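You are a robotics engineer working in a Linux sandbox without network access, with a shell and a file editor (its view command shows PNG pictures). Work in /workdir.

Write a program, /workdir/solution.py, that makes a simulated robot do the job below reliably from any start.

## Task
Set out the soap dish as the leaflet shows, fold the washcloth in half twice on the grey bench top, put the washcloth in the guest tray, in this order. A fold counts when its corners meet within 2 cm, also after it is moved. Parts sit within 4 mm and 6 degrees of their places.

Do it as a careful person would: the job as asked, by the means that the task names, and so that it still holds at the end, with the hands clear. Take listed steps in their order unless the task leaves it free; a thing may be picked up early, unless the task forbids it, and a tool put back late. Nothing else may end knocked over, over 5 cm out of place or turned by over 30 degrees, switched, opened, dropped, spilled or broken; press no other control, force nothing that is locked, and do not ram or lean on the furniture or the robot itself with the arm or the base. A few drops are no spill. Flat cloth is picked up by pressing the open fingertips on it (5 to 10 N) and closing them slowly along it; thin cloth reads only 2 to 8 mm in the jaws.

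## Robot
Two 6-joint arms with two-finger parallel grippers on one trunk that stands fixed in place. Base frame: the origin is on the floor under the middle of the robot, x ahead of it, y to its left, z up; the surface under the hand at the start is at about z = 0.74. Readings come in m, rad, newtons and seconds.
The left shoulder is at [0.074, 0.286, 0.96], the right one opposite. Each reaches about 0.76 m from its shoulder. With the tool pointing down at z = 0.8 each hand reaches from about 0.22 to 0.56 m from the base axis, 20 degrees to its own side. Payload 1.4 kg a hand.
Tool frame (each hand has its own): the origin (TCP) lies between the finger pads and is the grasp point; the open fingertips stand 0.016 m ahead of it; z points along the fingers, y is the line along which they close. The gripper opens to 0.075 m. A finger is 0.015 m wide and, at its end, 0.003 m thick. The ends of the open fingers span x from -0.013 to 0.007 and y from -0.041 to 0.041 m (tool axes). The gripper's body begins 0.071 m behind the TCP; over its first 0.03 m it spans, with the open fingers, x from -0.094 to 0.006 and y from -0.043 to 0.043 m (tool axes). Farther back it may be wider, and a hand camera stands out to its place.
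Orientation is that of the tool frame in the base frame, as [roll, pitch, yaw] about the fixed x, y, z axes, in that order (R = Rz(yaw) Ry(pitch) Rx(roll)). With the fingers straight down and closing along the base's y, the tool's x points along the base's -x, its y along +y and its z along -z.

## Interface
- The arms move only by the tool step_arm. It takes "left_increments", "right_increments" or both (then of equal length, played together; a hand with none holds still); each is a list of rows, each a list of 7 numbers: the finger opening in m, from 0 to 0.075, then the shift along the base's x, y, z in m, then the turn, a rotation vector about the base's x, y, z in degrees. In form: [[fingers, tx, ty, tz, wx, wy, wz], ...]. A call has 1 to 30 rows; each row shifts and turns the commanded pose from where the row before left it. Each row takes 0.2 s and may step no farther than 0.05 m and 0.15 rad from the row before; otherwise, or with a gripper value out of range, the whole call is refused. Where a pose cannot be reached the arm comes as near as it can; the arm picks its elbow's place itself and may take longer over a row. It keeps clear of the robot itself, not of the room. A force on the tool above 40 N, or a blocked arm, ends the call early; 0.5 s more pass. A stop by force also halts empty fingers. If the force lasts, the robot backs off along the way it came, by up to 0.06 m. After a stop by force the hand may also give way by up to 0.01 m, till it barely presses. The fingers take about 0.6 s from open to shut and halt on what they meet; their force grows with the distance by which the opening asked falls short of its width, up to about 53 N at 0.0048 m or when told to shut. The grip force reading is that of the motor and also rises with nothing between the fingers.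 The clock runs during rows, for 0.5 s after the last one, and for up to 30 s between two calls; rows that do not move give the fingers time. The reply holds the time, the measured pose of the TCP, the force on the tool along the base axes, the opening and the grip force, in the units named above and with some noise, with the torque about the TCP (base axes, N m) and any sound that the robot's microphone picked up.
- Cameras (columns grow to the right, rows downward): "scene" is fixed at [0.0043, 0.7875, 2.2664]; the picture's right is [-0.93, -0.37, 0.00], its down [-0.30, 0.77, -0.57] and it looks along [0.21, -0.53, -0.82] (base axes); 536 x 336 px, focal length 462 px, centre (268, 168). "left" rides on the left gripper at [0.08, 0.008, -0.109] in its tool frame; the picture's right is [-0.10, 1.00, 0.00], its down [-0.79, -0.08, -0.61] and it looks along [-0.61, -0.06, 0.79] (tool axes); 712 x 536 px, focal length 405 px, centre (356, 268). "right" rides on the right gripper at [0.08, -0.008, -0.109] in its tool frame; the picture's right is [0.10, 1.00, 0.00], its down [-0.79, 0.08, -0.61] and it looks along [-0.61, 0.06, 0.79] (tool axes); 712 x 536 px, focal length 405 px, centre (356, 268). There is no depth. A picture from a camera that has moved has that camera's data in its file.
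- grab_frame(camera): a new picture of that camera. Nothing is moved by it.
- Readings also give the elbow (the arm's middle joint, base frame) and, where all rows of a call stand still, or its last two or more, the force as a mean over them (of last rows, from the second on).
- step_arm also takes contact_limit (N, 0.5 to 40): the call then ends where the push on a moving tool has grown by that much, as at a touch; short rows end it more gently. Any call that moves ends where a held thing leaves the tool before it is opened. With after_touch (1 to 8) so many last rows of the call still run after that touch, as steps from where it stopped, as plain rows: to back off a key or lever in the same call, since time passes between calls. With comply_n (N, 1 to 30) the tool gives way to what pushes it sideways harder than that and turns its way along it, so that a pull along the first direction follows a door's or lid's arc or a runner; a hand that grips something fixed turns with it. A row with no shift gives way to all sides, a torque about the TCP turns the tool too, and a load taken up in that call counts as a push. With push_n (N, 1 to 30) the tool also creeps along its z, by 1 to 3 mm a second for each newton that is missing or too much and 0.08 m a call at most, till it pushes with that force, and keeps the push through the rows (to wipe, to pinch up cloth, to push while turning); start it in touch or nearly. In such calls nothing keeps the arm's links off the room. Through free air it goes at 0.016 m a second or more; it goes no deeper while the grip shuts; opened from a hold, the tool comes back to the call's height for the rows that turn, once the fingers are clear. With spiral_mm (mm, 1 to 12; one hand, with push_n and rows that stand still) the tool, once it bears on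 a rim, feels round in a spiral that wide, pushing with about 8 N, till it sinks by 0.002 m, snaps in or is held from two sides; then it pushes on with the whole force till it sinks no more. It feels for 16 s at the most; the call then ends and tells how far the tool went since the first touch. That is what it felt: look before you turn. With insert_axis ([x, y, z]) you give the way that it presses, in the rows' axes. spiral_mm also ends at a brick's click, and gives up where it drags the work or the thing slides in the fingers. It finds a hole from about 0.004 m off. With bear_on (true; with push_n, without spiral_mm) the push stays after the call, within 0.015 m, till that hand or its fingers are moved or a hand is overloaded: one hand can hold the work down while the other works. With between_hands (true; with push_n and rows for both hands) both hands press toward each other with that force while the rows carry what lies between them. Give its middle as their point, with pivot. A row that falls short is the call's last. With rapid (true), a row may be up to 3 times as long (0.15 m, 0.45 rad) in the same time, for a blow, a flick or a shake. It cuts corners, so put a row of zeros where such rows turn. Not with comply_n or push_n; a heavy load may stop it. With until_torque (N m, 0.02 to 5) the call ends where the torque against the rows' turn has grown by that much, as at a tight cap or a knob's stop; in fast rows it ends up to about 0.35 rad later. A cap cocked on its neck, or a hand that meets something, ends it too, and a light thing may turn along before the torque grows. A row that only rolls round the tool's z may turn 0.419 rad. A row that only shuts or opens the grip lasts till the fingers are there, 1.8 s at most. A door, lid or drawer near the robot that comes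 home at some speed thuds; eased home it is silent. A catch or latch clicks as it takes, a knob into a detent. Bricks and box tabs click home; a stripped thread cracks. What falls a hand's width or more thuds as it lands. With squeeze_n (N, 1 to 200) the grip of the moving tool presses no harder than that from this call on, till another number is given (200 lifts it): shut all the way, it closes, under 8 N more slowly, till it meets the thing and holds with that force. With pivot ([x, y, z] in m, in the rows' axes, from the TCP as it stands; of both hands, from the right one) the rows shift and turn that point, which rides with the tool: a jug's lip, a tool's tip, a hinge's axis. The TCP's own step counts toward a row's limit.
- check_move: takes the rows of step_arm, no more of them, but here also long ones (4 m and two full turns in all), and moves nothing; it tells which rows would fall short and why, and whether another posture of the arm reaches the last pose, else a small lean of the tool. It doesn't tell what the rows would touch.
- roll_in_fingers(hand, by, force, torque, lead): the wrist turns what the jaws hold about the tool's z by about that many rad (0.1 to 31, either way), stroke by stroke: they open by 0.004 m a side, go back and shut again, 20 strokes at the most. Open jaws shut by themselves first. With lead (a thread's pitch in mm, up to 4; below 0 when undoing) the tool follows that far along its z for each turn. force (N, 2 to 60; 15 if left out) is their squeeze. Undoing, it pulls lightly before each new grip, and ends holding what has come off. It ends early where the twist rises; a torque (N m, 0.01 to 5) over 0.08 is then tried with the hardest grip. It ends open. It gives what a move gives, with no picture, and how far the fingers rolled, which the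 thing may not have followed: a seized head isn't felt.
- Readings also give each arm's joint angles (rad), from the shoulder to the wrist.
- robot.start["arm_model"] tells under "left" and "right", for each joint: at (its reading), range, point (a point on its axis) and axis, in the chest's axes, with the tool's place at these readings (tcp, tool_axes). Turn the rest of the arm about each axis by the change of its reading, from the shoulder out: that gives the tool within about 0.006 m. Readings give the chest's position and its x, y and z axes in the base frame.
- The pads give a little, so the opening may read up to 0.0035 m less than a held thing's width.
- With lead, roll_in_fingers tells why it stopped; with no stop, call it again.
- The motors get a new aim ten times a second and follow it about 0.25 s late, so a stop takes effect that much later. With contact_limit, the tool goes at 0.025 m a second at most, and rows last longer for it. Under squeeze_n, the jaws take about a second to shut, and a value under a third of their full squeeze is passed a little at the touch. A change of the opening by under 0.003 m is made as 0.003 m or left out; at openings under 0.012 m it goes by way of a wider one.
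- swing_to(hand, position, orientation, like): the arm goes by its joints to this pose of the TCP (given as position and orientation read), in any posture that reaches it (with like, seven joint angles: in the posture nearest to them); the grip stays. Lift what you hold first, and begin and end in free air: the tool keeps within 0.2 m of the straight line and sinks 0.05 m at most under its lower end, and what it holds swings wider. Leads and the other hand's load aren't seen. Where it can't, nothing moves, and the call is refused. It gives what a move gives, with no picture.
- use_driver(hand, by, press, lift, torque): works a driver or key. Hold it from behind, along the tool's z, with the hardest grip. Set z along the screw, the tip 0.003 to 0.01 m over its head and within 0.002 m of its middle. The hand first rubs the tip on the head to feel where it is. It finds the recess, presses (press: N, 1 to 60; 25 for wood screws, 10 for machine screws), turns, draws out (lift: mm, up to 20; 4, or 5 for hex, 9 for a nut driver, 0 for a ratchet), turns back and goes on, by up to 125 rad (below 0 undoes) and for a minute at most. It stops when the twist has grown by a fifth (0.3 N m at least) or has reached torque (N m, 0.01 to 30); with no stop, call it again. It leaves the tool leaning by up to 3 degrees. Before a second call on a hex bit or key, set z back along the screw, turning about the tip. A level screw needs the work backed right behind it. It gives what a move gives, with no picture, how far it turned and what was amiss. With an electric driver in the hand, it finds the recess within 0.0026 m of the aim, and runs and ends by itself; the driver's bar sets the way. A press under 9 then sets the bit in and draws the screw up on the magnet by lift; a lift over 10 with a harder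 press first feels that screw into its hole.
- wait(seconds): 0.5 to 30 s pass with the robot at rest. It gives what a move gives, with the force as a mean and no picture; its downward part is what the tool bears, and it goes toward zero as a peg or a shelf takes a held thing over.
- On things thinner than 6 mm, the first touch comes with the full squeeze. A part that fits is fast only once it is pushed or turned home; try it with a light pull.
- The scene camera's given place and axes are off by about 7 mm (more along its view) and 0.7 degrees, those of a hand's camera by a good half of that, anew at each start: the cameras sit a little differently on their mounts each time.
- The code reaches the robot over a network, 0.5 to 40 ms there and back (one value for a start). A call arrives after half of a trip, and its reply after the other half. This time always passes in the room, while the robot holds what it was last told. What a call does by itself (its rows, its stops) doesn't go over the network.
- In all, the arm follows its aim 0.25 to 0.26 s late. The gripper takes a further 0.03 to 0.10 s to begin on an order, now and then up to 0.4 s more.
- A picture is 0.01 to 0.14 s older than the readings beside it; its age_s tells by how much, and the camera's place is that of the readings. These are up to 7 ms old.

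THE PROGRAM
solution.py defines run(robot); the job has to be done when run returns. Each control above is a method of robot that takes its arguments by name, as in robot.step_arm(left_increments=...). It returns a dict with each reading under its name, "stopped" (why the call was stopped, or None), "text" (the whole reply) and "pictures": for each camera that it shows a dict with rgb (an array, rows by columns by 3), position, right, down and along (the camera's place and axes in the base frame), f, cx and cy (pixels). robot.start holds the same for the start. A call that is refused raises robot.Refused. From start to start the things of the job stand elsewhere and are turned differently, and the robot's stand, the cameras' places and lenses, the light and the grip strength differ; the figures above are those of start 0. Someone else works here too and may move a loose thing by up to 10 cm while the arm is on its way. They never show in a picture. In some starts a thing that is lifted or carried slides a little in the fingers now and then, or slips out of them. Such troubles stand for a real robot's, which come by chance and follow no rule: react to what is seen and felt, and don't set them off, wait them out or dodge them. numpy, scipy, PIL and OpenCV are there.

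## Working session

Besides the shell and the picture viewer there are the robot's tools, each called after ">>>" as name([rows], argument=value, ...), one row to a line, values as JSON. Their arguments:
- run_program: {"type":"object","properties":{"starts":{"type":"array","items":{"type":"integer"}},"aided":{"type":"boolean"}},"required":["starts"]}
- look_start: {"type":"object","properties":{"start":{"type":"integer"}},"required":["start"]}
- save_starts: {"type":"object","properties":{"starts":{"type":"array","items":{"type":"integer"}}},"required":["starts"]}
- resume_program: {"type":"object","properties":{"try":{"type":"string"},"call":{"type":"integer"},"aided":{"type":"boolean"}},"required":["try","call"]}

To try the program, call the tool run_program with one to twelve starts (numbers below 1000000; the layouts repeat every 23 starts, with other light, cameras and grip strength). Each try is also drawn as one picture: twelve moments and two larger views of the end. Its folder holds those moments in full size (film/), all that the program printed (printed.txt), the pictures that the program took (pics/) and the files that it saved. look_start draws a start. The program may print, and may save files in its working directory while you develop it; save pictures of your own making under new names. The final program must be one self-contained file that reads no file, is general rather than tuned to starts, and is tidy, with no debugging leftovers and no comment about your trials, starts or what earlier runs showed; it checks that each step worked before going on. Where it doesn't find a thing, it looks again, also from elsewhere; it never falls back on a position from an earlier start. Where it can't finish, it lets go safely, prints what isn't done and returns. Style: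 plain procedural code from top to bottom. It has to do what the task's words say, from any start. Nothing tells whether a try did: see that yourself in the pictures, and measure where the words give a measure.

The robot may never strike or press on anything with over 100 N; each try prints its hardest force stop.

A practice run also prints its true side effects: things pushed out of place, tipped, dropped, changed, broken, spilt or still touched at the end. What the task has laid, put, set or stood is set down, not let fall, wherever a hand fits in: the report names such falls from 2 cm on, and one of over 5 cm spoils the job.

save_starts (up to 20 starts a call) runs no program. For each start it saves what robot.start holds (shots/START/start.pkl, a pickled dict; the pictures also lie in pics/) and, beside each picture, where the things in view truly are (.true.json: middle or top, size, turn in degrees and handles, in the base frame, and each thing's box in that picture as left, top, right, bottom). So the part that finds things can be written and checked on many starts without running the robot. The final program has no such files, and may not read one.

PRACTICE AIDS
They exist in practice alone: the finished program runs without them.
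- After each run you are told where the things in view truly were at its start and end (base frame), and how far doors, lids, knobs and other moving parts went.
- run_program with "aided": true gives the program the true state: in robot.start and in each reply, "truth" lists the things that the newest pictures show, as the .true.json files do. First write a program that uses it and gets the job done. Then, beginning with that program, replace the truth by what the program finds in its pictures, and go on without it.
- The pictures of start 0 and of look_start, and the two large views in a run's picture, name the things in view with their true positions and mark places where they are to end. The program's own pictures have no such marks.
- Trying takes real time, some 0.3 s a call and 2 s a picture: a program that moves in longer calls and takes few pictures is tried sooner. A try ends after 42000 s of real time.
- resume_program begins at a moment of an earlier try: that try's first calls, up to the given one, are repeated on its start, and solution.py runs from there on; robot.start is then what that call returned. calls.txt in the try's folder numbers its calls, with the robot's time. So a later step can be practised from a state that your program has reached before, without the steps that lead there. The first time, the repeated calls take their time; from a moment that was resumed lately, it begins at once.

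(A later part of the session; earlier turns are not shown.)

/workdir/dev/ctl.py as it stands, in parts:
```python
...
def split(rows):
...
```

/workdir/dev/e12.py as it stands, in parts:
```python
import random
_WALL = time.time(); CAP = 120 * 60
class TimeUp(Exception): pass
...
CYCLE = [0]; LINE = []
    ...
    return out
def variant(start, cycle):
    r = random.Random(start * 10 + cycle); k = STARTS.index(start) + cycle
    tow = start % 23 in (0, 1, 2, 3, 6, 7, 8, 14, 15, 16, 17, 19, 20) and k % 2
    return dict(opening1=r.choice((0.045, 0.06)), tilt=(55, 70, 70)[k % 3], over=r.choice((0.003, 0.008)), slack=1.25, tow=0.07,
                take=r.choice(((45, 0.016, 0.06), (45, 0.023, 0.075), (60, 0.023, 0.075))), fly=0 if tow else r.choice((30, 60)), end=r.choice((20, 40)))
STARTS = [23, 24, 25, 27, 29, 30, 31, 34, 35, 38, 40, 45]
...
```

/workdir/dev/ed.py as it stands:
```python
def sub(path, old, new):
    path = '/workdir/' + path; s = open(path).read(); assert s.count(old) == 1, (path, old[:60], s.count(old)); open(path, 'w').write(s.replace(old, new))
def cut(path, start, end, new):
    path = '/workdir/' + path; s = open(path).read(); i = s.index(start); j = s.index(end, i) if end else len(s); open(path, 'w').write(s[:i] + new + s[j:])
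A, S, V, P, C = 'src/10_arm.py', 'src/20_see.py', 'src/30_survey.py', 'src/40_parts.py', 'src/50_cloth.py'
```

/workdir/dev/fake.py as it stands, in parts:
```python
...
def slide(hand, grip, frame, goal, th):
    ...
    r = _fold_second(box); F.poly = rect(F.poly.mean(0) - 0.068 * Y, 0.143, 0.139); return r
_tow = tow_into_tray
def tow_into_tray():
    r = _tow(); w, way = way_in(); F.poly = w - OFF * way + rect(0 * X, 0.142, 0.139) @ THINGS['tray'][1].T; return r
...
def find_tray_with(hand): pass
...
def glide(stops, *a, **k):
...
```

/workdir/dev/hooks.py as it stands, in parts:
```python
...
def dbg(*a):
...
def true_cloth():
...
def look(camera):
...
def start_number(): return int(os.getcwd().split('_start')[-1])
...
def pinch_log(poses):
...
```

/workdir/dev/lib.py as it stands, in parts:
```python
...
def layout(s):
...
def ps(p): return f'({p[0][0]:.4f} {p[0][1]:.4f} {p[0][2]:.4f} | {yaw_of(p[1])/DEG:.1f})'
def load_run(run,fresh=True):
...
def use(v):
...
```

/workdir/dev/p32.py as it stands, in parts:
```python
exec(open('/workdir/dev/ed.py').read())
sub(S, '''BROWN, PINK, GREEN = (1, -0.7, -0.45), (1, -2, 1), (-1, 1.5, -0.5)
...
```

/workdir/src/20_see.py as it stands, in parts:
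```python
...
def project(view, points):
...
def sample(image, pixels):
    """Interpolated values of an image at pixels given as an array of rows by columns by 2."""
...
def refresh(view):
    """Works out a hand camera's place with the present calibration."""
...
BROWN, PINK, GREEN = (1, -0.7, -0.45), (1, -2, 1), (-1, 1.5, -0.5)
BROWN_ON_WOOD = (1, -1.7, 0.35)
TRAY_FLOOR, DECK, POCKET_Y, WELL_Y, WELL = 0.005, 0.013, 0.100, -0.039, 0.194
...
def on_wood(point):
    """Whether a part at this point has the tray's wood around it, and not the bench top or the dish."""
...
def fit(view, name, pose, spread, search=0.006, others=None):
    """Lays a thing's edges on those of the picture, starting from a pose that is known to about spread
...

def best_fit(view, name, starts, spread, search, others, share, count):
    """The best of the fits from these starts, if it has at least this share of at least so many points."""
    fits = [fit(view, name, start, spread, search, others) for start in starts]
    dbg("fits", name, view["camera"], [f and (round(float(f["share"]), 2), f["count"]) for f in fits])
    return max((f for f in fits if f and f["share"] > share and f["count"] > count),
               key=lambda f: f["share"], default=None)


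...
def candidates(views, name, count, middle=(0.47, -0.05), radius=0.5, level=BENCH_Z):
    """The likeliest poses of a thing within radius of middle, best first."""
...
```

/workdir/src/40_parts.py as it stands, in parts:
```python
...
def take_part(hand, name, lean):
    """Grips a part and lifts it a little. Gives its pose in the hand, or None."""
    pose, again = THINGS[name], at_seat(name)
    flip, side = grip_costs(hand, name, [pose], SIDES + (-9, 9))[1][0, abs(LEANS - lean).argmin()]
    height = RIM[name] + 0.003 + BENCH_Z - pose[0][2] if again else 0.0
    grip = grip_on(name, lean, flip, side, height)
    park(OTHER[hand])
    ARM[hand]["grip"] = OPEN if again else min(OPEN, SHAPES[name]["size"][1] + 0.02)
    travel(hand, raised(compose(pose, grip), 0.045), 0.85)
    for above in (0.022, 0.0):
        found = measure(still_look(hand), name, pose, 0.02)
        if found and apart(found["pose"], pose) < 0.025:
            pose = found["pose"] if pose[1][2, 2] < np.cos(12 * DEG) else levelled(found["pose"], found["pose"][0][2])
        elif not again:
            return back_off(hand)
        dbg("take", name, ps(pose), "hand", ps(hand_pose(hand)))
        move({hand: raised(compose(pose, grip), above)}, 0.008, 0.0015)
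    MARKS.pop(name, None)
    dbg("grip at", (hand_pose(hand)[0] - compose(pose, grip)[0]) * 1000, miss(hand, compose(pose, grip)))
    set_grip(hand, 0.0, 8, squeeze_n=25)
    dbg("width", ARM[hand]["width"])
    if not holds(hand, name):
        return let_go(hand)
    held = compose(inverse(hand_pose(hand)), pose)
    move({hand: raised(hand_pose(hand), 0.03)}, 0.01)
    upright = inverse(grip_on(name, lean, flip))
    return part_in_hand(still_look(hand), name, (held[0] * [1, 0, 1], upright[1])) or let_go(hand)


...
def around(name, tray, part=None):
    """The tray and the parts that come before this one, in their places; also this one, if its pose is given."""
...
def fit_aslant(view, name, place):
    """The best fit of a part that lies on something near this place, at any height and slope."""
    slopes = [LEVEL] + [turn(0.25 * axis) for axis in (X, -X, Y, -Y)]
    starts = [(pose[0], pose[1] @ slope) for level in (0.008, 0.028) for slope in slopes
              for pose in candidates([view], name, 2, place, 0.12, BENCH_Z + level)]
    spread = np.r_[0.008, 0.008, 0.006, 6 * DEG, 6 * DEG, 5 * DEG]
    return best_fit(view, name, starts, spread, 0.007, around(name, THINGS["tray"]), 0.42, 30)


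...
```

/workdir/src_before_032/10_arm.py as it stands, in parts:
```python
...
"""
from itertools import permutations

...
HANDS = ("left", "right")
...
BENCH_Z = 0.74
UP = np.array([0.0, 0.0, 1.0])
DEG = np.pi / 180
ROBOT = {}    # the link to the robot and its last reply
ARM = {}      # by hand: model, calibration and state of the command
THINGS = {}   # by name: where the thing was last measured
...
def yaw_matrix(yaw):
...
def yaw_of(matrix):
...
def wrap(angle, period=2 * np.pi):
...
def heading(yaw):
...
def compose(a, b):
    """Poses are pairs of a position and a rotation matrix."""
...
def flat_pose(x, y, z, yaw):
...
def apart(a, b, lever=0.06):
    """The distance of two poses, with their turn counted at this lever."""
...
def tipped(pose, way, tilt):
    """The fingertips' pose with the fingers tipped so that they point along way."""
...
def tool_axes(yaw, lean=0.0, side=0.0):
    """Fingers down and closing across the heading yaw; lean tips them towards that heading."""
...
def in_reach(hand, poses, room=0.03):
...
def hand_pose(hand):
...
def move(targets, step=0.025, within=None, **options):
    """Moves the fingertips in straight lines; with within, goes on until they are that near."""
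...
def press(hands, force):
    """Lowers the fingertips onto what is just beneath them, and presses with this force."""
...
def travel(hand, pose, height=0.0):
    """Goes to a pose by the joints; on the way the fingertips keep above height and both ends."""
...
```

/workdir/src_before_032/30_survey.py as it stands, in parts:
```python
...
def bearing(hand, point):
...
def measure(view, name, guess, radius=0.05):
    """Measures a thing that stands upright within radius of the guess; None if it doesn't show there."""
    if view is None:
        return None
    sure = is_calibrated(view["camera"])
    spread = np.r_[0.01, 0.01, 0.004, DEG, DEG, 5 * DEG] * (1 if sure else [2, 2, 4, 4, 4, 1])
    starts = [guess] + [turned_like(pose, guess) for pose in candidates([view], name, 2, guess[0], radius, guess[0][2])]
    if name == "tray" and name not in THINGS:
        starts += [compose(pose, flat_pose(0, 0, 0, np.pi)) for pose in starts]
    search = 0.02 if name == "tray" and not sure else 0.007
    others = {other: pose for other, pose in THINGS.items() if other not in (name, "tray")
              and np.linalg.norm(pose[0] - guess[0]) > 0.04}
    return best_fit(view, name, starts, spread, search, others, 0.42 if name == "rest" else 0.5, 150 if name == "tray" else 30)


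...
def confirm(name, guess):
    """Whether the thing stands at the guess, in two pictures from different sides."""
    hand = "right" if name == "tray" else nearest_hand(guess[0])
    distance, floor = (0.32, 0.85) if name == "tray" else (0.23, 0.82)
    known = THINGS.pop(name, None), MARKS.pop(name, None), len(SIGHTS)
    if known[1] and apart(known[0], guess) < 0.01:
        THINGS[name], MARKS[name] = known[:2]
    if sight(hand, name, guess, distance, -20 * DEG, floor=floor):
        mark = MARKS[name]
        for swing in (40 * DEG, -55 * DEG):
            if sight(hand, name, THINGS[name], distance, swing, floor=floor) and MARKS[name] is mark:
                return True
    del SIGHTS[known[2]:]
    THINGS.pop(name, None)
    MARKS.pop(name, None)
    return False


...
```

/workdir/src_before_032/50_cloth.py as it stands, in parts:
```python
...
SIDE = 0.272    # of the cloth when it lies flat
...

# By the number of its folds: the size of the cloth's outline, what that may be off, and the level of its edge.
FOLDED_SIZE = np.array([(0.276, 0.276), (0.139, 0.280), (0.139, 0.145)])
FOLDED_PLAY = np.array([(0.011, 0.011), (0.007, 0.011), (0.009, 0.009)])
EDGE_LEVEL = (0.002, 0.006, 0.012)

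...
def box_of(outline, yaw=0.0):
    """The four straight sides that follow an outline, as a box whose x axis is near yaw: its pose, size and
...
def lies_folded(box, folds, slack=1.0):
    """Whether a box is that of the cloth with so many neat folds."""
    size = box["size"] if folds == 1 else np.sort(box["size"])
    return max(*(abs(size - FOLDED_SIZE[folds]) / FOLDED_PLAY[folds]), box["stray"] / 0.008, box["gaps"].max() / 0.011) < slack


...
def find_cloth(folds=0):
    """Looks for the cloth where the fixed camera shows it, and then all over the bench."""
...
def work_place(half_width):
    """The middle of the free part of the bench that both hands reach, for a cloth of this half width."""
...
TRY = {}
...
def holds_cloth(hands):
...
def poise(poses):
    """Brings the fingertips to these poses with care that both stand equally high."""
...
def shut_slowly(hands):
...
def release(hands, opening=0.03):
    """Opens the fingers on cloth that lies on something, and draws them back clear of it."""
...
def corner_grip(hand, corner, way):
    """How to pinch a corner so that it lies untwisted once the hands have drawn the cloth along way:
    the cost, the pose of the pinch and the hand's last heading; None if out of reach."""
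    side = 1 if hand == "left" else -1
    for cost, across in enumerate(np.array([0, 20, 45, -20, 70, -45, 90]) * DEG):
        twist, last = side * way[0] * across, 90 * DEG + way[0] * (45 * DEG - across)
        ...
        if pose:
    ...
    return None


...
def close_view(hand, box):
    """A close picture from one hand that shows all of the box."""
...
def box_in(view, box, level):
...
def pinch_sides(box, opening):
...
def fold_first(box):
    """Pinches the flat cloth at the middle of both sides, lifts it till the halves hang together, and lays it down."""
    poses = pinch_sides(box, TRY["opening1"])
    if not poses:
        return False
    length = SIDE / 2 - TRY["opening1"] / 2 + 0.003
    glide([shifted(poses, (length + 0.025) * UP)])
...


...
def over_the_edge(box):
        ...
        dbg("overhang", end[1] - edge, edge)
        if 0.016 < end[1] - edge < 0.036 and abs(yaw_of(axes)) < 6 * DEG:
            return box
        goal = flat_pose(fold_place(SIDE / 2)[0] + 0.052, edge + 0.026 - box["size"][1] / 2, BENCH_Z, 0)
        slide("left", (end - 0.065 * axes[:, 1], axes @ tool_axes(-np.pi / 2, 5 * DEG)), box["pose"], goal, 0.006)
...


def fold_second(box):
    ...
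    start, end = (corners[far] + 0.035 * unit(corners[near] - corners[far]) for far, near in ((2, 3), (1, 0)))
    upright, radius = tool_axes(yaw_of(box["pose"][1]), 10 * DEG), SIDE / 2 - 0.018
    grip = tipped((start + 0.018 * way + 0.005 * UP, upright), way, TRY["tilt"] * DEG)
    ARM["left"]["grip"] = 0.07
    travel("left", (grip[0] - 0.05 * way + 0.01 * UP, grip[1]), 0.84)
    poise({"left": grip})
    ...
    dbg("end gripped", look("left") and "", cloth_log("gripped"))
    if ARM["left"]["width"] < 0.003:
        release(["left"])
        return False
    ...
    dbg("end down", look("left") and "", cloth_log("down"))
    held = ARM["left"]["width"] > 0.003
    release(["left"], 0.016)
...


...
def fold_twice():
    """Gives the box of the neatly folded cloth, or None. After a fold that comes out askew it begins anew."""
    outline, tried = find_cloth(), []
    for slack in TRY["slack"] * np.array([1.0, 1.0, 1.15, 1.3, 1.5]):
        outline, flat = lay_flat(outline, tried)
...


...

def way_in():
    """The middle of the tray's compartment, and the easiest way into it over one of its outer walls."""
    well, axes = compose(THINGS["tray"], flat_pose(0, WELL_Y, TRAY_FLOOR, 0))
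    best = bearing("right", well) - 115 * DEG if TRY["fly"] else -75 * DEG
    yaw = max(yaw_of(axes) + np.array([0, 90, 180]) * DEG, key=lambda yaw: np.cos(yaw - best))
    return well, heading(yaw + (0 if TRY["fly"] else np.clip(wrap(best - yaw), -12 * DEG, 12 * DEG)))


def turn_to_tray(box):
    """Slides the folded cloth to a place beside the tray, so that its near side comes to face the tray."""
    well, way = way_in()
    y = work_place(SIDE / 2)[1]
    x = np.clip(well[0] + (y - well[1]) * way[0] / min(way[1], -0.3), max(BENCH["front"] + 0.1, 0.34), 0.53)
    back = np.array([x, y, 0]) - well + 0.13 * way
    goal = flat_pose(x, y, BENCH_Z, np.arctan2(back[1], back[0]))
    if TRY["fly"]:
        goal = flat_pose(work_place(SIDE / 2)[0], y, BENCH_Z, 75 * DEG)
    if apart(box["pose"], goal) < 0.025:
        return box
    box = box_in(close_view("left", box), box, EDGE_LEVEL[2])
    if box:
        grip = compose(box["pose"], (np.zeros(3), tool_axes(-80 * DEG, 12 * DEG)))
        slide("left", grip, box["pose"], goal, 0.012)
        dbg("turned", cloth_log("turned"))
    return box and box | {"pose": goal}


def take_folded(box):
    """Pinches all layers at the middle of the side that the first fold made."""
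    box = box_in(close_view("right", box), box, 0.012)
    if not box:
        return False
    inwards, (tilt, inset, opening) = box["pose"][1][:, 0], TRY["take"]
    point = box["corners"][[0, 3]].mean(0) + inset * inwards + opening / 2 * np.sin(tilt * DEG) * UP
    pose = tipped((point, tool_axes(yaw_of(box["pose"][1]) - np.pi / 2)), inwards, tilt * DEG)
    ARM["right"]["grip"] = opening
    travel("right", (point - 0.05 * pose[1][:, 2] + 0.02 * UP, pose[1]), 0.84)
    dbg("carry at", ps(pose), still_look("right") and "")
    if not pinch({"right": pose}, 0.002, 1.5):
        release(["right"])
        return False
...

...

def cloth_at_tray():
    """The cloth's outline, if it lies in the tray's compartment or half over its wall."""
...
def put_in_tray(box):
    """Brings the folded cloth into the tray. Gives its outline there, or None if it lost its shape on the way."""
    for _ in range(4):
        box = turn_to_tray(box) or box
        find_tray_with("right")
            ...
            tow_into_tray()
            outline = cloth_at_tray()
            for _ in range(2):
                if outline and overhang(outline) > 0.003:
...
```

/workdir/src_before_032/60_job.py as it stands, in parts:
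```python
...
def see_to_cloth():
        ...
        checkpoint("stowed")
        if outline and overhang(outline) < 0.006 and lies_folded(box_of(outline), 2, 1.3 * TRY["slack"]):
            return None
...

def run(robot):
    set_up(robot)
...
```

View /workdir/view/m.png

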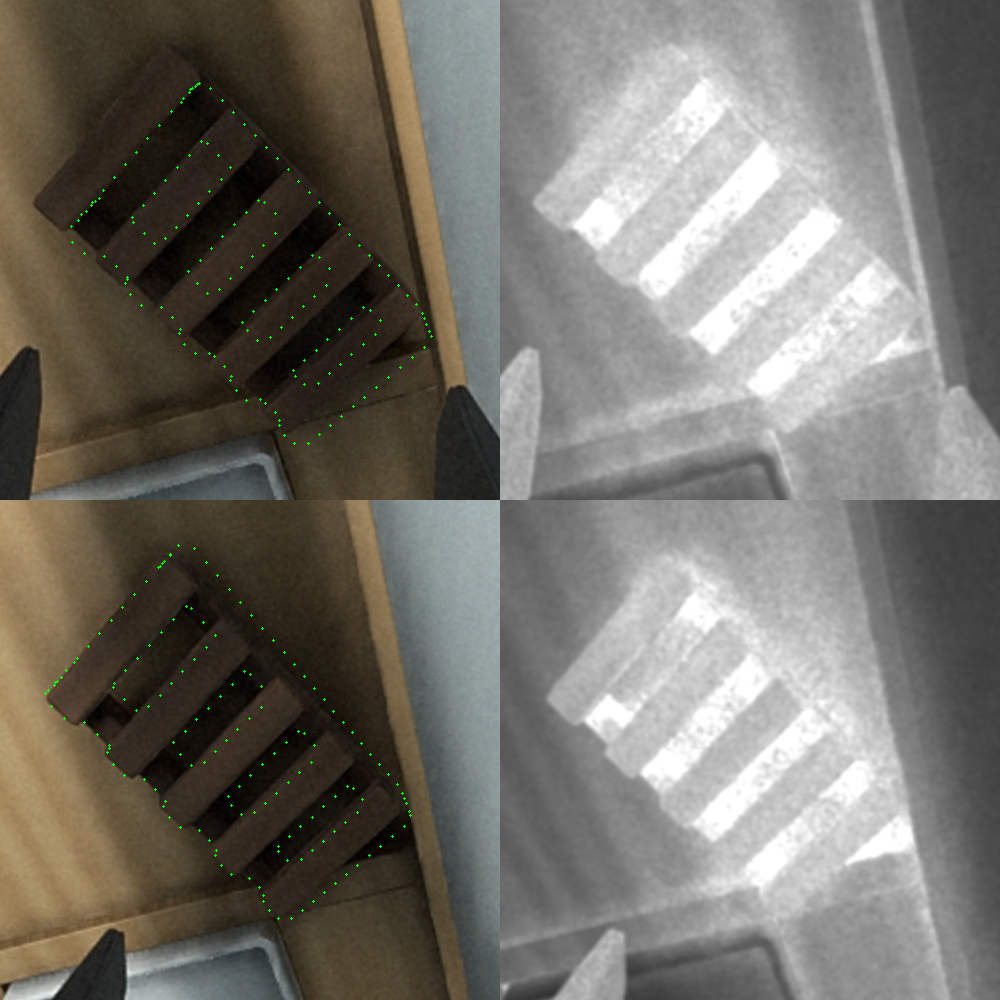

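```bash
cd /workdir/dev; cat > t_loose.py <<'EOF'
from lib import *
import lib, time
vs=load_run('031_start40')
lib.dbg=lambda *a: None
for W in ((1,-1.8,0.9),(1,-1.7,0.9),(1.3,-2.2,1.0),(1,-1.6,0.85)):
  lib.BROWN_ON_WOOD=W; print(W)
  for v in vs:
    if 285<v['n']<380 and v['camera']=='right':
        use(v); THINGS.update(v['things']); t=v['true']['rest']
        u=project(v,t[0][None])[0]; d=np.linalg.norm(v['pose'][0]-t[0])
        if not(30<u[0]<680 and 30<u[1]<500) or d>0.33: continue
        c=candidates([v],'rest',1,t[0],0.12,0.748)[0]
        g=fit(v,'rest',c,np.r_[0.008, 0.008, 0.006, 6 * DEG, 6 * DEG, 5 * DEG],0.007,around('rest',THINGS['tray']))
        f=fit_aslant(v,'rest',t[0]+[0.04,-0.03,0])
        print(' ',v['n'],round(d,2),round(g['share'],2),ps(g['pose']),f and (round(float(f['share']),2),f['count'],ps(f['pose']),round(np.arccos(f['pose'][1][2,2])/DEG)))
EOF
python3 t_loose.py
```

```text
(1, -1.8, 0.9)
  302 0.22 0.42 (0.4995 -0.3188 0.7507 | 28.8) None
  305 0.25 0.35 (0.4974 -0.3190 0.7504 | 28.8) None
  308 0.25 0.34 (0.4995 -0.3183 0.7501 | 27.7) None
  336 0.22 0.45 (0.4985 -0.3205 0.7496 | 28.3) (0.45, 160, '(0.4985 -0.3205 0.7496 | 28.3)', 2)
  339 0.24 0.41 (0.4983 -0.3197 0.7479 | 27.5) None
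  346 0.29 0.34 (0.4964 -0.3202 0.7495 | 28.2) None
  370 0.23 0.45 (0.4982 -0.3203 0.7488 | 28.8) (0.45, 160, '(0.4982 -0.3203 0.7488 | 28.8)', 2)
  376 0.25 0.35 (0.4973 -0.3158 0.7490 | 28.6) None
  379 0.26 0.4 (0.4989 -0.3180 0.7513 | 28.2) (0.43, 159, '(0.4982 -0.3181 0.7532 | 28.3)', 2)
(1, -1.7, 0.9)
  302 0.22 0.44 (0.4993 -0.3187 0.7509 | 28.7) (0.44, 158, '(0.4993 -0.3187 0.7509 | 28.7)', 1)
  305 0.25 0.44 (0.4978 -0.3196 0.7490 | 27.2) (0.44, 144, '(0.4978 -0.3196 0.7490 | 27.2)', 4)
  308 0.25 0.4 (0.4991 -0.3182 0.7510 | 28.0) None
  336 0.22 0.45 (0.4983 -0.3206 0.7500 | 28.2) (0.45, 161, '(0.4983 -0.3206 0.7500 | 28.2)', 2)
  339 0.24 0.4 (0.4977 -0.3195 0.7491 | 28.7) (0.44, 140, '(0.4962 -0.3206 0.7521 | 25.8)', 6)
  346 0.29 0.34 (0.4971 -0.3215 0.7493 | 29.0) None
  370 0.23 0.44 (0.4982 -0.3202 0.7491 | 28.9) (0.44, 160, '(0.4982 -0.3202 0.7491 | 28.9)', 2)
  376 0.25 0.41 (0.4962 -0.3159 0.7502 | 29.7) None
  379 0.26 0.45 (0.4987 -0.3179 0.7519 | 28.8) (0.45, 157, '(0.4987 -0.3179 0.7519 | 28.8)', 1)
(1.3, -2.2, 1.0)
  302 0.22 0.43 (0.4994 -0.3186 0.7506 | 29.3) (0.43, 157, '(0.4994 -0.3186 0.7506 | 29.3)', 1)
  305 0.25 0.39 (0.4978 -0.3199 0.7489 | 26.8) None
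  308 0.25 0.37 (0.4998 -0.3183 0.7498 | 27.5) (0.46, 157, '(0.4983 -0.3185 0.7539 | 27.2)', 4)
  336 0.22 0.44 (0.4984 -0.3206 0.7498 | 28.7) (0.44, 157, '(0.4984 -0.3206 0.7498 | 28.7)', 3)
  339 0.24 0.38 (0.4976 -0.3196 0.7489 | 28.1) None
  346 0.29 0.43 (0.4961 -0.3203 0.7498 | 28.0) (0.43, 139, '(0.4961 -0.3203 0.7498 | 28.0)', 2)
  370 0.23 0.48 (0.4981 -0.3203 0.7491 | 28.8) (0.48, 159, '(0.4981 -0.3203 0.7491 | 28.8)', 2)
  376 0.25 0.39 (0.4973 -0.3158 0.7486 | 28.5) None
  379 0.26 0.43 (0.4994 -0.3181 0.7503 | 27.7) (0.43, 157, '(0.4994 -0.3181 0.7503 | 27.7)', 2)
(1, -1.6, 0.85)
  302 0.22 0.43 (0.4990 -0.3187 0.7515 | 28.7) (0.44, 158, '(0.4989 -0.3191 0.7523 | 28.2)', 2)
  305 0.25 0.41 (0.4970 -0.3195 0.7504 | 27.6) None
  308 0.25 0.39 (0.4985 -0.3184 0.7531 | 27.6) (0.45, 177, '(0.4981 -0.3194 0.7542 | 26.1)', 13)
  336 0.22 0.44 (0.4984 -0.3206 0.7500 | 28.2) (0.45, 173, '(0.4983 -0.3225 0.7523 | 25.7)', 11)
  339 0.24 0.37 (0.4985 -0.3187 0.7471 | 30.4) (0.44, 163, '(0.4980 -0.3214 0.7502 | 26.2)', 12)
  346 0.29 0.38 (0.4977 -0.3214 0.7495 | 29.2) None
  370 0.23 0.45 (0.4981 -0.3202 0.7492 | 28.9) (0.45, 159, '(0.4981 -0.3202 0.7492 | 28.9)', 2)
  376 0.25 0.41 (0.4973 -0.3157 0.7491 | 28.8) None
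  379 0.26 0.43 (0.4987 -0.3179 0.7517 | 28.9) (0.43, 157, '(0.4987 -0.3179 0.7517 | 28.9)', 1)
```

```bash
cd /workdir; cat > dev/p32b.py <<'EOF'
exec(open('/workdir/dev/ed.py').read())
sub(S, "BROWN_ON_WOOD = (1, -1.7, 0.35)", "BROWN_ON_WOOD = (1.15, -1.95, 0.95)")
sub(S, '''def best_fit(view''', '''def least_share(name, place):
    """The share of its edges that has to fit for a thing to count as seen."""
    return 0.5 if name != "rest" else 0.32 if on_wood(place) else 0.42


def best_fit(view''')
sub(V, '''others, 0.42 if name == "rest" else 0.5, 150 if name == "tray" else 30)''', '''others, least_share(name, guess[0]), 150 if name == "tray" else 30)''')
sub(V, '''    """Whether the thing stands at the guess, in two pictures from different sides."""
''', '''    """Whether the thing stands on the bench top at the guess, in two pictures from different sides."""
    if name != "tray" and on_wood(guess[0]):
        return False
''')
sub(P, '''    starts = [(pose[0], pose[1] @ slope) for level in (0.008, 0.028) for slope in slopes
              for pose in candidates([view], name, 2, place, 0.12, BENCH_Z + level)]
''', '''    guesses = [pose for level in (0.008, 0.028) for pose in candidates([view], name, 2, place, 0.12, BENCH_Z + level)]
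    starts = [(position, axes @ slope) for position, axes in guesses for slope in slopes]
''')
sub(P, '''    return best_fit(view, name, starts, spread, 0.007, around(name, THINGS["tray"]), 0.42, 30)''',
 '''    return starts and best_fit(view, name, starts, spread, 0.007, around(name, THINGS["tray"]), least_share(name, starts[0][0]), 30)''')
sub(P, "np.cos(12 * DEG) else levelled", "np.cos(15 * DEG) else levelled")
EOF
python3 dev/p32b.py; cd dev; cat > t_ev.py <<'EOF'
from lib import *
import lib
out=[]
lib.dbg=lambda *a: out.append(a)
for r in sorted(glob.glob('/workdir/runs/031_*'))+sorted(glob.glob('/workdir/runs/018_*')):
    vs=load_run(os.path.basename(r))[:16]; use(vs[-1]); THINGS.update(vs[-1]['things'])
    views=[refresh(v) if v['camera'] in HANDS else v for v in vs[:15]]
    out.clear(); c=candidates(views,'rest',2); t=vs[-1]['true']['rest']
    print(r[-11:], [(round(float(o[2]),2), round(float(np.linalg.norm(p[0][:2]-t[0][:2])*1000))) for o,p in zip(out,c)])
EOF
python3 t_ev.py
```

```text
031_start23 [(0.66, 17), (0.28, 23)]
031_start24 [(0.58, 11), (0.27, 30)]
031_start25 [(0.74, 8), (0.48, 363)]
031_start27 [(0.53, 22), (0.3, 435)]
031_start29 [(0.63, 9), (0.22, 365)]
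031_start30 [(0.58, 10), (0.24, 531)]
031_start31 [(0.59, 10), (0.25, 47)]
031_start34 [(0.56, 5), (0.24, 35)]
031_start35 [(0.69, 6), (0.26, 41)]
031_start38 [(0.62, 9), (0.26, 35)]
031_start40 [(0.61, 11), (0.5, 533)]
031_start45 [(0.65, 10), (0.29, 412)]
018_start10 [(0.69, 2), (0.27, 38)]
018_start11 [(0.74, 4), (0.32, 390)]
018_start13 [(0.71, 9), (0.28, 32)]
018_start15 [(0.58, 12), (0.3, 37)]
018_start16 [(0.69, 12), (0.36, 257)]
018_start18 [(0.63, 7), (0.37, 395)]
/018_start2 [(0.63, 8), (0.43, 482)]
/018_start3 [(0.56, 9), (0.29, 393)]
/018_start4 [(0.68, 17), (0.38, 606)]
/018_start5 [(0.75, 9), (0.3, 435)]
/018_start7 [(0.56, 8), (0.24, 365)]
/018_start9 [(0.48, 4), (0.29, 353)]
```

```bash
cd /workdir/dev; cat t_g2.py; python3 t_g2.py 2>&1 | head -40; python3 - <<'EOF'
from lib import *
for s in range(23):
    P,T=layout(s); t=P['tray']
    well=compose(t,flat_pose(0,WELL_Y,0,0))
    print(s, ps(t), well[0][:2].round(3))
EOF
```

```text
exec(open('/workdir/dev/lib.py').read())
set_up(Fake(shot(0)))
print(ARM['left']['range'].round(2).tolist())
for left in (0.25,0.30,0.35,0.40):
  for x in (0.40,0.435):
    out=[]
    for lean in (10,0):
      for tilt in (45,55,60,65,70):
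        grip=tipped((np.array([x,left+0.005,BENCH_Z+0.005]),tool_axes(0,lean*DEG)),-Y,tilt*DEG)
        q,room=joints_for('left',[grip,(grip[0]+0.05*Y+0.01*UP,grip[1])]); out.append(f"{tilt}:{room.min():.2f}")
      out.append('|')
    print(left,x,*out,q[0].round(2))
[[-2.57, 3.0], [-1.5, 2.03], [0.55, 3.03], [-1.51, 1.51], [0.06, 3.09], [-2.04, 2.04]]
0.25 0.4 45:0.71 55:0.55 60:0.47 65:0.40 70:0.31 | 45:0.55 55:0.38 60:0.27 65:0.14 70:-0.02 | [-0.32  1.26  1.32  1.27  0.47 -0.77]
0.25 0.435 45:0.71 55:0.55 60:0.47 65:0.39 70:0.25 | 45:0.46 55:0.28 60:0.16 65:0.02 70:-0.16 | [-0.29  1.37  1.07  1.37  0.45 -0.72]
0.3 0.4 45:0.66 55:0.46 60:0.33 65:0.19 70:0.03 | 45:0.38 55:0.17 60:0.05 65:-0.10 70:-0.27 | [-0.43  1.37  1.1   1.51  0.55 -0.93]
0.3 0.435 45:0.60 55:0.40 60:0.27 65:0.12 70:-0.07 | 45:0.28 55:0.05 60:-0.10 65:-0.30 70:-0.55 | [-0.4   1.52  0.77  1.51  0.52 -0.89]
0.35 0.4 45:0.46 55:0.22 60:0.08 65:-0.08 70:-0.27 | 45:0.19 55:-0.05 60:-0.21 65:-0.43 70:-0.63 | [-0.53  1.53  0.78  1.51  0.63 -1.05]
0.35 0.435 45:0.39 55:0.14 60:-0.02 65:-0.23 70:-0.51 | 45:0.07 55:-0.31 60:-0.45 65:-0.53 70:-0.62 | [-0.5   1.78  0.55  1.51  0.6  -1.01]
0.4 0.4 45:0.25 55:-0.04 60:-0.23 65:-0.52 70:-0.61 | 45:-0.03 55:-0.46 60:-0.53 65:-0.60 70:-0.68 | [-0.63  1.79  0.55  1.51  0.7  -1.13]
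0.4 0.435 45:0.15 55:-0.26 60:-0.40 65:-0.49 70:-0.59 | 45:-0.31 55:-0.44 60:-0.51 65:-0.59 70:-0.67 | [-0.58  1.77  0.55  1.51  0.67 -1.09]
0 (0.4850 -0.2970 0.7400 | -57.0) [ 0.452 -0.318]
1 (0.5040 -0.3630 0.7400 | 90.0) [ 0.543 -0.363]
2 (0.5240 -0.2800 0.7400 | -116.0) [ 0.489 -0.263]
3 (0.4570 -0.3160 0.7400 | -164.0) [ 0.446 -0.279]
4 (0.5000 -0.2920 0.7400 | 78.0) [ 0.538 -0.3  ]
5 (0.4850 -0.1690 0.7400 | 78.0) [ 0.523 -0.177]
6 (0.5050 -0.2680 0.7400 | -175.0) [ 0.502 -0.229]
7 (0.3960 -0.2220 0.7400 | 85.0) [ 0.435 -0.225]
8 (0.4040 -0.2910 0.7400 | 91.0) [ 0.443 -0.29 ]
9 (0.4720 -0.1840 0.7400 | -30.0) [ 0.452 -0.218]
10 (0.5150 -0.3190 0.7400 | 75.0) [ 0.553 -0.329]
11 (0.5330 -0.3380 0.7400 | -3.0) [ 0.531 -0.377]
12 (0.4700 -0.2270 0.7400 | -13.0) [ 0.461 -0.265]
13 (0.4460 -0.3510 0.7400 | -129.0) [ 0.416 -0.326]
14 (0.5040 -0.2750 0.7400 | 107.0) [ 0.541 -0.264]
15 (0.5090 -0.3360 0.7400 | 106.0) [ 0.546 -0.325]
16 (0.4020 -0.2070 0.7400 | 176.0) [ 0.405 -0.168]
17 (0.4920 -0.3700 0.7400 | -91.0) [ 0.453 -0.369]
18 (0.5380 -0.2970 0.7400 | 148.0) [ 0.559 -0.264]
19 (0.4460 -0.2730 0.7400 | -77.0) [ 0.408 -0.282]
20 (0.4600 -0.2600 0.7400 | 97.0) [ 0.499 -0.255]
21 (0.4870 -0.2310 0.7400 | -13.0) [ 0.478 -0.269]
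22 (0.5260 -0.1930 0.7400 | 94.0) [ 0.565 -0.19 ]
```

```bash
cd /workdir; cat > dev/c32.py <<'EOF'
exec(open('/workdir/dev/ed.py').read())
sub(C, '''# By the number of its folds: the size of the cloth's outline, what that may be off, and the level of its edge.
FOLDED_SIZE = np.array([(0.276, 0.276), (0.139, 0.280), (0.139, 0.145)])
FOLDED_PLAY = np.array([(0.011, 0.011), (0.007, 0.011), (0.009, 0.009)])
''', '''# By the number of its folds: the size of the cloth's outline; how far that size, its sides and its corners
# may be off; and the level of its edge.
FOLDED_SIZE = np.array([(0.275, 0.275), (0.139, 0.281), (0.138, 0.142)])
FOLDED_PLAY = np.array([(0.011, 0.011, 0.008, 0.011), (0.008, 0.013, 0.013, 0.014), (0.011, 0.011, 0.011, 0.014)])
''')
sub(C, '''    return max(*(abs(size - FOLDED_SIZE[folds]) / FOLDED_PLAY[folds]), box["stray"] / 0.008, box["gaps"].max() / 0.011) < slack
''', '''    return (np.r_[abs(size - FOLDED_SIZE[folds]), box["stray"], box["gaps"].max()] < slack * FOLDED_PLAY[folds]).all()
''')
sub(C, "np.array([0, 20, 45, -20, 70, -45, 90]) * DEG):", "np.array([45, 70, -45, 90, 20, 0, -20]) * DEG):   # best across an edge")
sub(C, '''    poses = pinch_sides(box, TRY["opening1"])
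''', '''    opening = 0.05
    poses = pinch_sides(box, opening)
''')
sub(C, 'TRY["opening1"] / 2', 'opening / 2')
sub(C, "if 0.016 < end[1] - edge < 0.036 and", "if 0.02 < end[1] - edge < 0.037 and")
sub(C, "edge + 0.026 - box", "edge + 0.028 - box")
cut(C, '''    upright, radius = tool_axes(yaw_of(box["pose"][1]), 10 * DEG)''', '''    ARM["left"]["grip"] = 0.07
    travel("left", (grip[0] - 0.05''', '''    radius = SIDE / 2 - 0.018
    for tilt, lean in product(np.array([55, 50, 45]) * DEG, np.array([10, 15, 20, 25]) * DEG):
        upright = tool_axes(yaw_of(box["pose"][1]), lean)
        grip = tipped((start + 0.018 * way + 0.005 * UP, upright), way, tilt)
        if in_reach("left", [grip, (grip[0] - 0.05 * way, grip[1])], 0.08):
            break
    dbg("end grip", tilt / DEG, lean / DEG)
''')
sub(A, "from itertools import permutations", "from itertools import permutations, product")
sub(C, '''    if ARM["left"]["width"] < 0.003:
        release(["left"])''', '''    if ARM["left"]["width"] < 0.0015:
        release(["left"])''')
sub(C, '''held = ARM["left"]["width"] > 0.003''', '''held = holds_cloth(["left"])''')
sub(C, '''for slack in TRY["slack"] * np.array([1.0, 1.0, 1.15, 1.3, 1.5]):''', '''for slack in (1.0, 1.0, 1.15, 1.3, 1.5):''')
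sub('src/60_job.py', '1.3 * TRY["slack"]', '1.3')
cut(C, 'def way_in():', 'def cloth_at_tray', '''def way_in():
    """The middle of the tray's compartment, and the easiest way into it over one of its outer walls."""
    well, axes = compose(THINGS["tray"], flat_pose(0, WELL_Y, TRAY_FLOOR, 0))
    best = bearing("right", well) - 115 * DEG
    return well, heading(max(yaw_of(axes) + np.array([0, 90, 180]) * DEG, key=lambda yaw: np.cos(yaw - best)))


def turn_to_hand(box):
    """Slides the folded cloth round, so that its box's near side comes to face the right arm."""
    place = work_place(SIDE / 2) + 0.045 * Y
    goal = flat_pose(*place, bearing("right", place) + 10 * DEG)
    if apart(box["pose"], goal) < 0.03:
        return box
    box = box_in(close_view("left", box), box, EDGE_LEVEL[2])
    if box:
        midway = yaw_of(box["pose"][1]) + wrap(yaw_of(goal[1]) - yaw_of(box["pose"][1])) / 2
        grip = compose(box["pose"], (np.zeros(3), tool_axes(bearing("left", place) - midway, 10 * DEG)))
        slide("left", grip, box["pose"], goal, 0.012)
        dbg("turned", layer_log("turned", goal[1][:, 0]))
    return box and box | {"pose": goal}


def held_at(point, inwards, tilt):
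    """The right fingertips' pose on the folded cloth's edge, with one finger over the other."""
    return {"right": tipped((point, tool_axes(np.arctan2(-inwards[0], inwards[1]))), inwards, tilt * DEG)}


def take_folded(box):
    """Slides one finger along the bench top under the near side of the box, grips all layers and lifts them."""
    box = box_in(close_view("right", box), box, EDGE_LEVEL[2])
    if not box:
        return False
    inwards, (tilt, depth, opening) = box["pose"][1][:, 0], TRY["take"]
    outside = (box["corners"][[0, 3]].mean(0) - 0.014 * inwards + 0.002 * UP
               + opening / 2 * (np.cos(tilt * DEG) * inwards + np.sin(tilt * DEG) * UP))
    ARM["right"]["grip"] = opening
    travel("right", held_at(outside - 0.02 * inwards + 0.03 * UP, inwards, tilt)["right"], 0.84)
    poise(held_at(outside + 0.008 * UP, inwards, tilt))
    move(held_at(outside - 0.001 * UP, inwards, tilt), 0.005, touching=True)
    press(["right"], 1.5)
    dbg("on bench", pinch_log(held_at(outside, inwards, tilt)), layer_log("before", inwards))
    under = np.r_[(outside + (0.014 + depth) * inwards)[:2], hand_pose("right")[0][2]]
    move(held_at(under, inwards, tilt), 0.005, touching=True, push=1.5)
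    dbg("under", pinch_log(held_at(under, inwards, tilt)), look("right") and "")
    shut_slowly(["right"])
    ARM["right"]["grip"] = 0.0
    dbg("closed", pinch_log(held_at(under, inwards, tilt)), layer_log("gripped", inwards), look("right") and "")
    if ARM["right"]["width"] < 0.0055:
        release(["right"], opening)
        return False
    lift_folded(inwards, tilt)
    return holds_cloth(["right"])


def lift_folded(inwards, tilt):
    start = hand_pose("right")[0]
    glide([held_at(start + 0.045 * UP + 0.005 * inwards, inwards, tilt),
           held_at(np.r_[(start + 0.05 * inwards)[:2], BENCH_Z + 0.18], inwards, 15)], 0.014)


def lay_folded(middle, way):
    """Lowers the hanging cloth and draws it along way, over the tray's wall, till it lies about this middle."""
    glide([held_at(middle - 0.115 * way + 0.175 * UP, -way, 15)], 0.016, rest=3)
    dbg("at wall", layer_log("hanging", -way))
    end = TRY["end"]
    path = ((-0.1, 0.115, 20), (-0.045, 0.085, TRY["mid"]), (0.005, 0.045, end), (0.045, 0.02, end))
    if TRY["inside"]:
        path = ((-0.075, 0.165, 15), (-0.07, 0.11, 20), (-0.02, 0.08, TRY["mid"]), (0.02, 0.045, end), (0.052, 0.02, end))
    stops = [held_at(middle + along * way + up * UP, -way, tilt) for along, up, tilt in path]
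    glide(stops, 0.011)
    dbg("in", pinch_log(stops[-1]), layer_log("laid", -way))


''')
cut(C, '''        box = turn_to_tray(box) or box''', '''            outline = cloth_at_tray()
            for''', '''        box = turn_to_hand(box) or box
        find_tray_with("right")
        if take_folded(box):
            lay_folded(*way_in())
            release(["right"], TRY["release"])
''')
sub(C, '''    """Brings the folded cloth into the tray. Gives its outline there, or None if it lost its shape on the way."""
''', '''    """Brings the folded cloth into the tray. Gives its outline there, or None if it lost its shape on the way."""
    box = box | {"pose": compose(box["pose"], flat_pose(0, 0, 0, -np.pi / 2 * (TRY["side"] - 1)))}
''')
EOF
python3 dev/c32.py
cat >> dev/hooks.py <<'EOF'
def layer_log(tag, inwards):
    if not ROBOT['link'].truth.get('washcloth'): return ''
    look('scene'); c = true_cloth()
    if 'ORDER' not in TRY or tag in ('turned', 'before'): TRY['ORDER'] = np.argsort(c[:, 2])
    c = c[TRY['ORDER']]; d = (c - c.mean(0)) * 1000; far, lat = d @ inwards, d @ np.cross(UP, inwards)
    xy = max(np.linalg.norm((a - b)[:2]) for a in d for b in d)
    dbg('LAYERS', tag, 'far', far.round().astype(int).tolist(), 'lat', lat.round().astype(int).tolist(), 'z', ((c[:, 2] - BENCH_Z) * 1000).round().astype(int).tolist(), 'xy', round(xy),
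        'top', round((ROBOT['link'].truth['washcloth']['top_z'] - BENCH_Z) * 1000), 'w', ARM['right']['width'], {k: v for k, v in TRY.items() if k in ('side', 'take', 'end', 'mid', 'inside', 'release')})
    TRY['XY'] = xy
    return ''
EOF
cat > dev/e13.py <<'EOF'
exec(open('/workdir/dev/e12.py').read().split('def variant')[0]) if 0 else None
EOF
python3 - <<'EOF'
s=open('/workdir/dev/e12.py').read()
head=s.split('def variant')[0].replace('CAP = 120 * 60','CAP = 125 * 60')
tail=s[s.index('def run(robot):'):]
mid='''STARTS = [46, 47, 48, 50, 52, 55, 58, 59, 61, 63, 65, 68]
TAKES = {1: [(45, 0.0, 0.06), (55, 0.008, 0.05), (62, 0.008, 0.05), (45, 0.008, 0.06)],
         2: [(50, 0.012, 0.06), (58, 0.018, 0.055), (66, 0.018, 0.05), (50, 0.024, 0.06), (58, 0.01, 0.055)]}
def cycles():
    k = STARTS.index(start_number()); r = random.Random(start_number())
    while True:
        TRY.update(over=(0.008, 0.013)[k % 2], side=1 if k % 3 == 2 else 2); LINE.append(f"| S{TRY['side']}")
        box = fold_twice()
        if not box: return LINE.append('gave up')
        box = box | {"pose": compose(box["pose"], flat_pose(0, 0, 0, -np.pi / 2 * (TRY["side"] - 1)))}
        for n in range(30):
            takes = TAKES[TRY['side']]
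            TRY.update(take=takes[(k // 3 + k % 3 * 2 + n) % len(takes)], release=r.choice((0.025, 0.04)))
            box = turn_to_hand(box) or box
            if take_folded(box):
                well, way = way_in()
                for end in r.sample((10, 25, 40), 2):
                    TRY.update(end=end, mid=r.choice((25, 45)), inside=r.random() < 0.33)
                    lay_folded(well, way); LINE.append(f"t{TRY['XY']:.0f}")
                    if n == 0: look('right')
                    lift_folded(-way, end)
                place = work_place(SIDE / 2) + 0.045 * Y; way = -heading(bearing("right", place) + 10 * DEG)
                TRY.update(end=r.choice((10, 25, 40)), mid=35, inside='bench'); TRY['inside'] = 0
                lay_folded(place, way); release(['right'], TRY['release']); layer_log('released', -way); LINE.append(f"b{TRY['XY']:.0f}")
                box = box | {'pose': (place, yaw_matrix(yaw_of(box['pose'][1])))}
            else: LINE.append('miss')
            seen = box_in(close_view('right', box), box, 0.012)
            if not seen:
                outline = find_cloth(2); seen = outline and box_of(outline, yaw_of(box['pose'][1]))
            box = seen; layer_log('seen', box['pose'][1][:, 0] if box else X)
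            if not box or TRY['XY'] > 45 or not lies_folded(box, 2, 2.2): break
        CYCLE[0] += 1
'''
open('/workdir/dev/e13.py','w').write(head+mid+tail)
EOF
python3 dev/build.py dev/e13.py && sed -i 's/^_tow = tow_into_tray/_tow = lay_folded/; s/^def tow_into_tray():/def lay_folded(*a):/; s/r = _tow(); w, way = way_in(); F.poly = w - OFF \* way + rect(0 \* X, 0.142, 0.139) @ THINGS\[.tray.\]\[1\].T/r = _tow(*a); w, way = a; F.poly = w - OFF * way + rect(0 * X, 0.142, 0.139) @ yaw_matrix(np.arctan2(way[1], way[0])).T/; s/^TRY.update(fly.*/TRY.update(end=25, mid=35, inside=0, over=0.008, take=(66, 0.018, 0.05), side=2, release=0.03)\ndef layer_log(*a): return ""/' dev/fake.py
for s in 3 9 16 7 2; do echo == $s; python3 dev/fake.py 018_start$s "F.poly=rect(np.array([0.37,BENCH['left']-0.185,0.74]),0.14,0.14)@np.eye(3); b=box_of(find_cloth(2)); print(bool(put_in_tray(b)))" 2>&1 | tail -5;  grep -E "GLIDE|STAND|slide room|under|on bench|in r" /tmp/fake_start0/dbg.txt | cut -c1-150; done
```

```text
== 3
False
time 224.9999999999997 calls 395 cpu 4.196714524
[295] slide room 0.6478
[307] on bench r: along 0.0 across 0.0 z -2.0 tilt 0.00 yaw 0.0 w 50.0 |  
[309] under r: along 0.0 across 0.3 z 0.3 tilt 0.04 yaw -0.0 w 50.0 |  
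[331] on bench r: along 0.0 across 0.0 z -2.0 tilt 0.00 yaw 0.0 w 50.0 |  
[333] under r: along 0.0 across 0.3 z 0.3 tilt 0.04 yaw 0.0 w 50.0 |  
[355] on bench r: along 0.0 across 0.0 z -2.0 tilt 0.00 yaw 0.0 w 50.0 |  
[357] under r: along 0.0 across 0.3 z 0.3 tilt 0.04 yaw 0.0 w 50.0 |  
[379] on bench r: along 0.0 across 0.0 z -2.0 tilt 0.00 yaw 0.0 w 50.0 |  
[381] under r: along 0.0 across 0.3 z 0.3 tilt 0.04 yaw 0.0 w 50.0 |  
== 9
False
time 225.79999999999993 calls 527 cpu 4.120231086
[435] slide room 0.7517
[446] on bench r: along -0.5 across -0.1 z -2.4 tilt -0.09 yaw 0.0 w 50.0 |  
[448] under r: along 0.2 across 0.4 z 0.8 tilt 0.08 yaw 0.0 w 50.0 |  
[468] on bench r: along -0.5 across -0.1 z -2.4 tilt -0.09 yaw 0.0 w 50.0 |  
[470] under r: along 0.2 across 0.4 z 0.8 tilt 0.08 yaw 0.0 w 50.0 |  
[490] on bench r: along -0.5 across -0.1 z -2.4 tilt -0.09 yaw 0.0 w 50.0 |  
[492] under r: along 0.2 across 0.4 z 0.8 tilt 0.08 yaw 0.0 w 50.0 |  
[512] on bench r: along -0.5 across -0.1 z -2.4 tilt -0.09 yaw 0.0 w 50.0 |  
[514] under r: along 0.2 across 0.4 z 0.8 tilt 0.08 yaw 0.0 w 50.0 |  
== 16
False
time 221.99999999999986 calls 667 cpu 3.995059581
[571] slide room 0.7653
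[582] on bench r: along -0.6 across -0.1 z -2.5 tilt -0.08 yaw 0.0 w 50.0 |  
[584] under r: along 0.0 across 0.2 z 0.4 tilt 0.05 yaw 0.0 w 50.0 |  
[605] on bench r: along -0.6 across -0.1 z -2.5 tilt -0.08 yaw 0.0 w 50.0 |  
[607] under r: along 0.0 across 0.2 z 0.4 tilt 0.05 yaw 0.0 w 50.0 |  
[628] on bench r: along -0.6 across -0.1 z -2.5 tilt -0.08 yaw 0.0 w 50.0 |  
[630] under r: along 0.0 across 0.2 z 0.4 tilt 0.05 yaw 0.0 w 50.0 |  
[651] on bench r: along -0.6 across -0.1 z -2.5 tilt -0.08 yaw 0.0 w 50.0 |  
[653] under r: along 0.0 across 0.2 z 0.4 tilt 0.05 yaw 0.0 w 50.0 |  
== 7
False
time 225.09999999999982 calls 666 cpu 3.879722944
[566] slide room 0.7375
[578] on bench r: along 0.0 across 0.2 z -1.9 tilt -0.01 yaw -0.0 w 50.0 |  
[580] under r: along 0.0 across 0.4 z 0.3 tilt 0.04 yaw -0.0 w 50.0 |  
[602] on bench r: along 0.0 across 0.2 z -1.9 tilt -0.00 yaw -0.0 w 50.0 |  
[604] under r: along 0.0 across 0.4 z 0.3 tilt 0.04 yaw -0.0 w 50.0 |  
[626] on bench r: along 0.0 across 0.2 z -1.9 tilt -0.00 yaw -0.0 w 50.0 |  
[628] under r: along 0.0 across 0.4 z 0.3 tilt 0.04 yaw -0.0 w 50.0 |  
[650] on bench r: along 0.0 across 0.2 z -1.9 tilt -0.00 yaw -0.0 w 50.0 |  
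[652] under r: along 0.0 across 0.4 z 0.3 tilt 0.04 yaw -0.0 w 50.0 |  
== 2
False
time 225.8999999999998 calls 425 cpu 3.860434689
[325] slide room 0.6413
[337] on bench r: along -0.1 across 0.2 z -2.1 tilt -0.02 yaw -0.0 w 50.0 |  
[339] under r: along -0.0 across 0.5 z 0.3 tilt 0.04 yaw -0.0 w 50.0 |  
[361] on bench r: along -0.1 across 0.2 z -2.1 tilt -0.02 yaw -0.0 w 50.0 |  
[363] under r: along -0.0 across 0.5 z 0.4 tilt 0.04 yaw -0.0 w 50.0 |  
[385] on bench r: along -0.1 across 0.2 z -2.1 tilt -0.02 yaw -0.0 w 50.0 |  
[387] under r: along -0.0 across 0.5 z 0.4 tilt 0.04 yaw -0.0 w 50.0 |  
[409] on bench r: along -0.1 across 0.2 z -2.1 tilt -0.02 yaw -0.0 w 50.0 |  
[411] under r: along -0.0 across 0.5 z 0.4 tilt 0.04 yaw -0.0 w 50.0 |  
```

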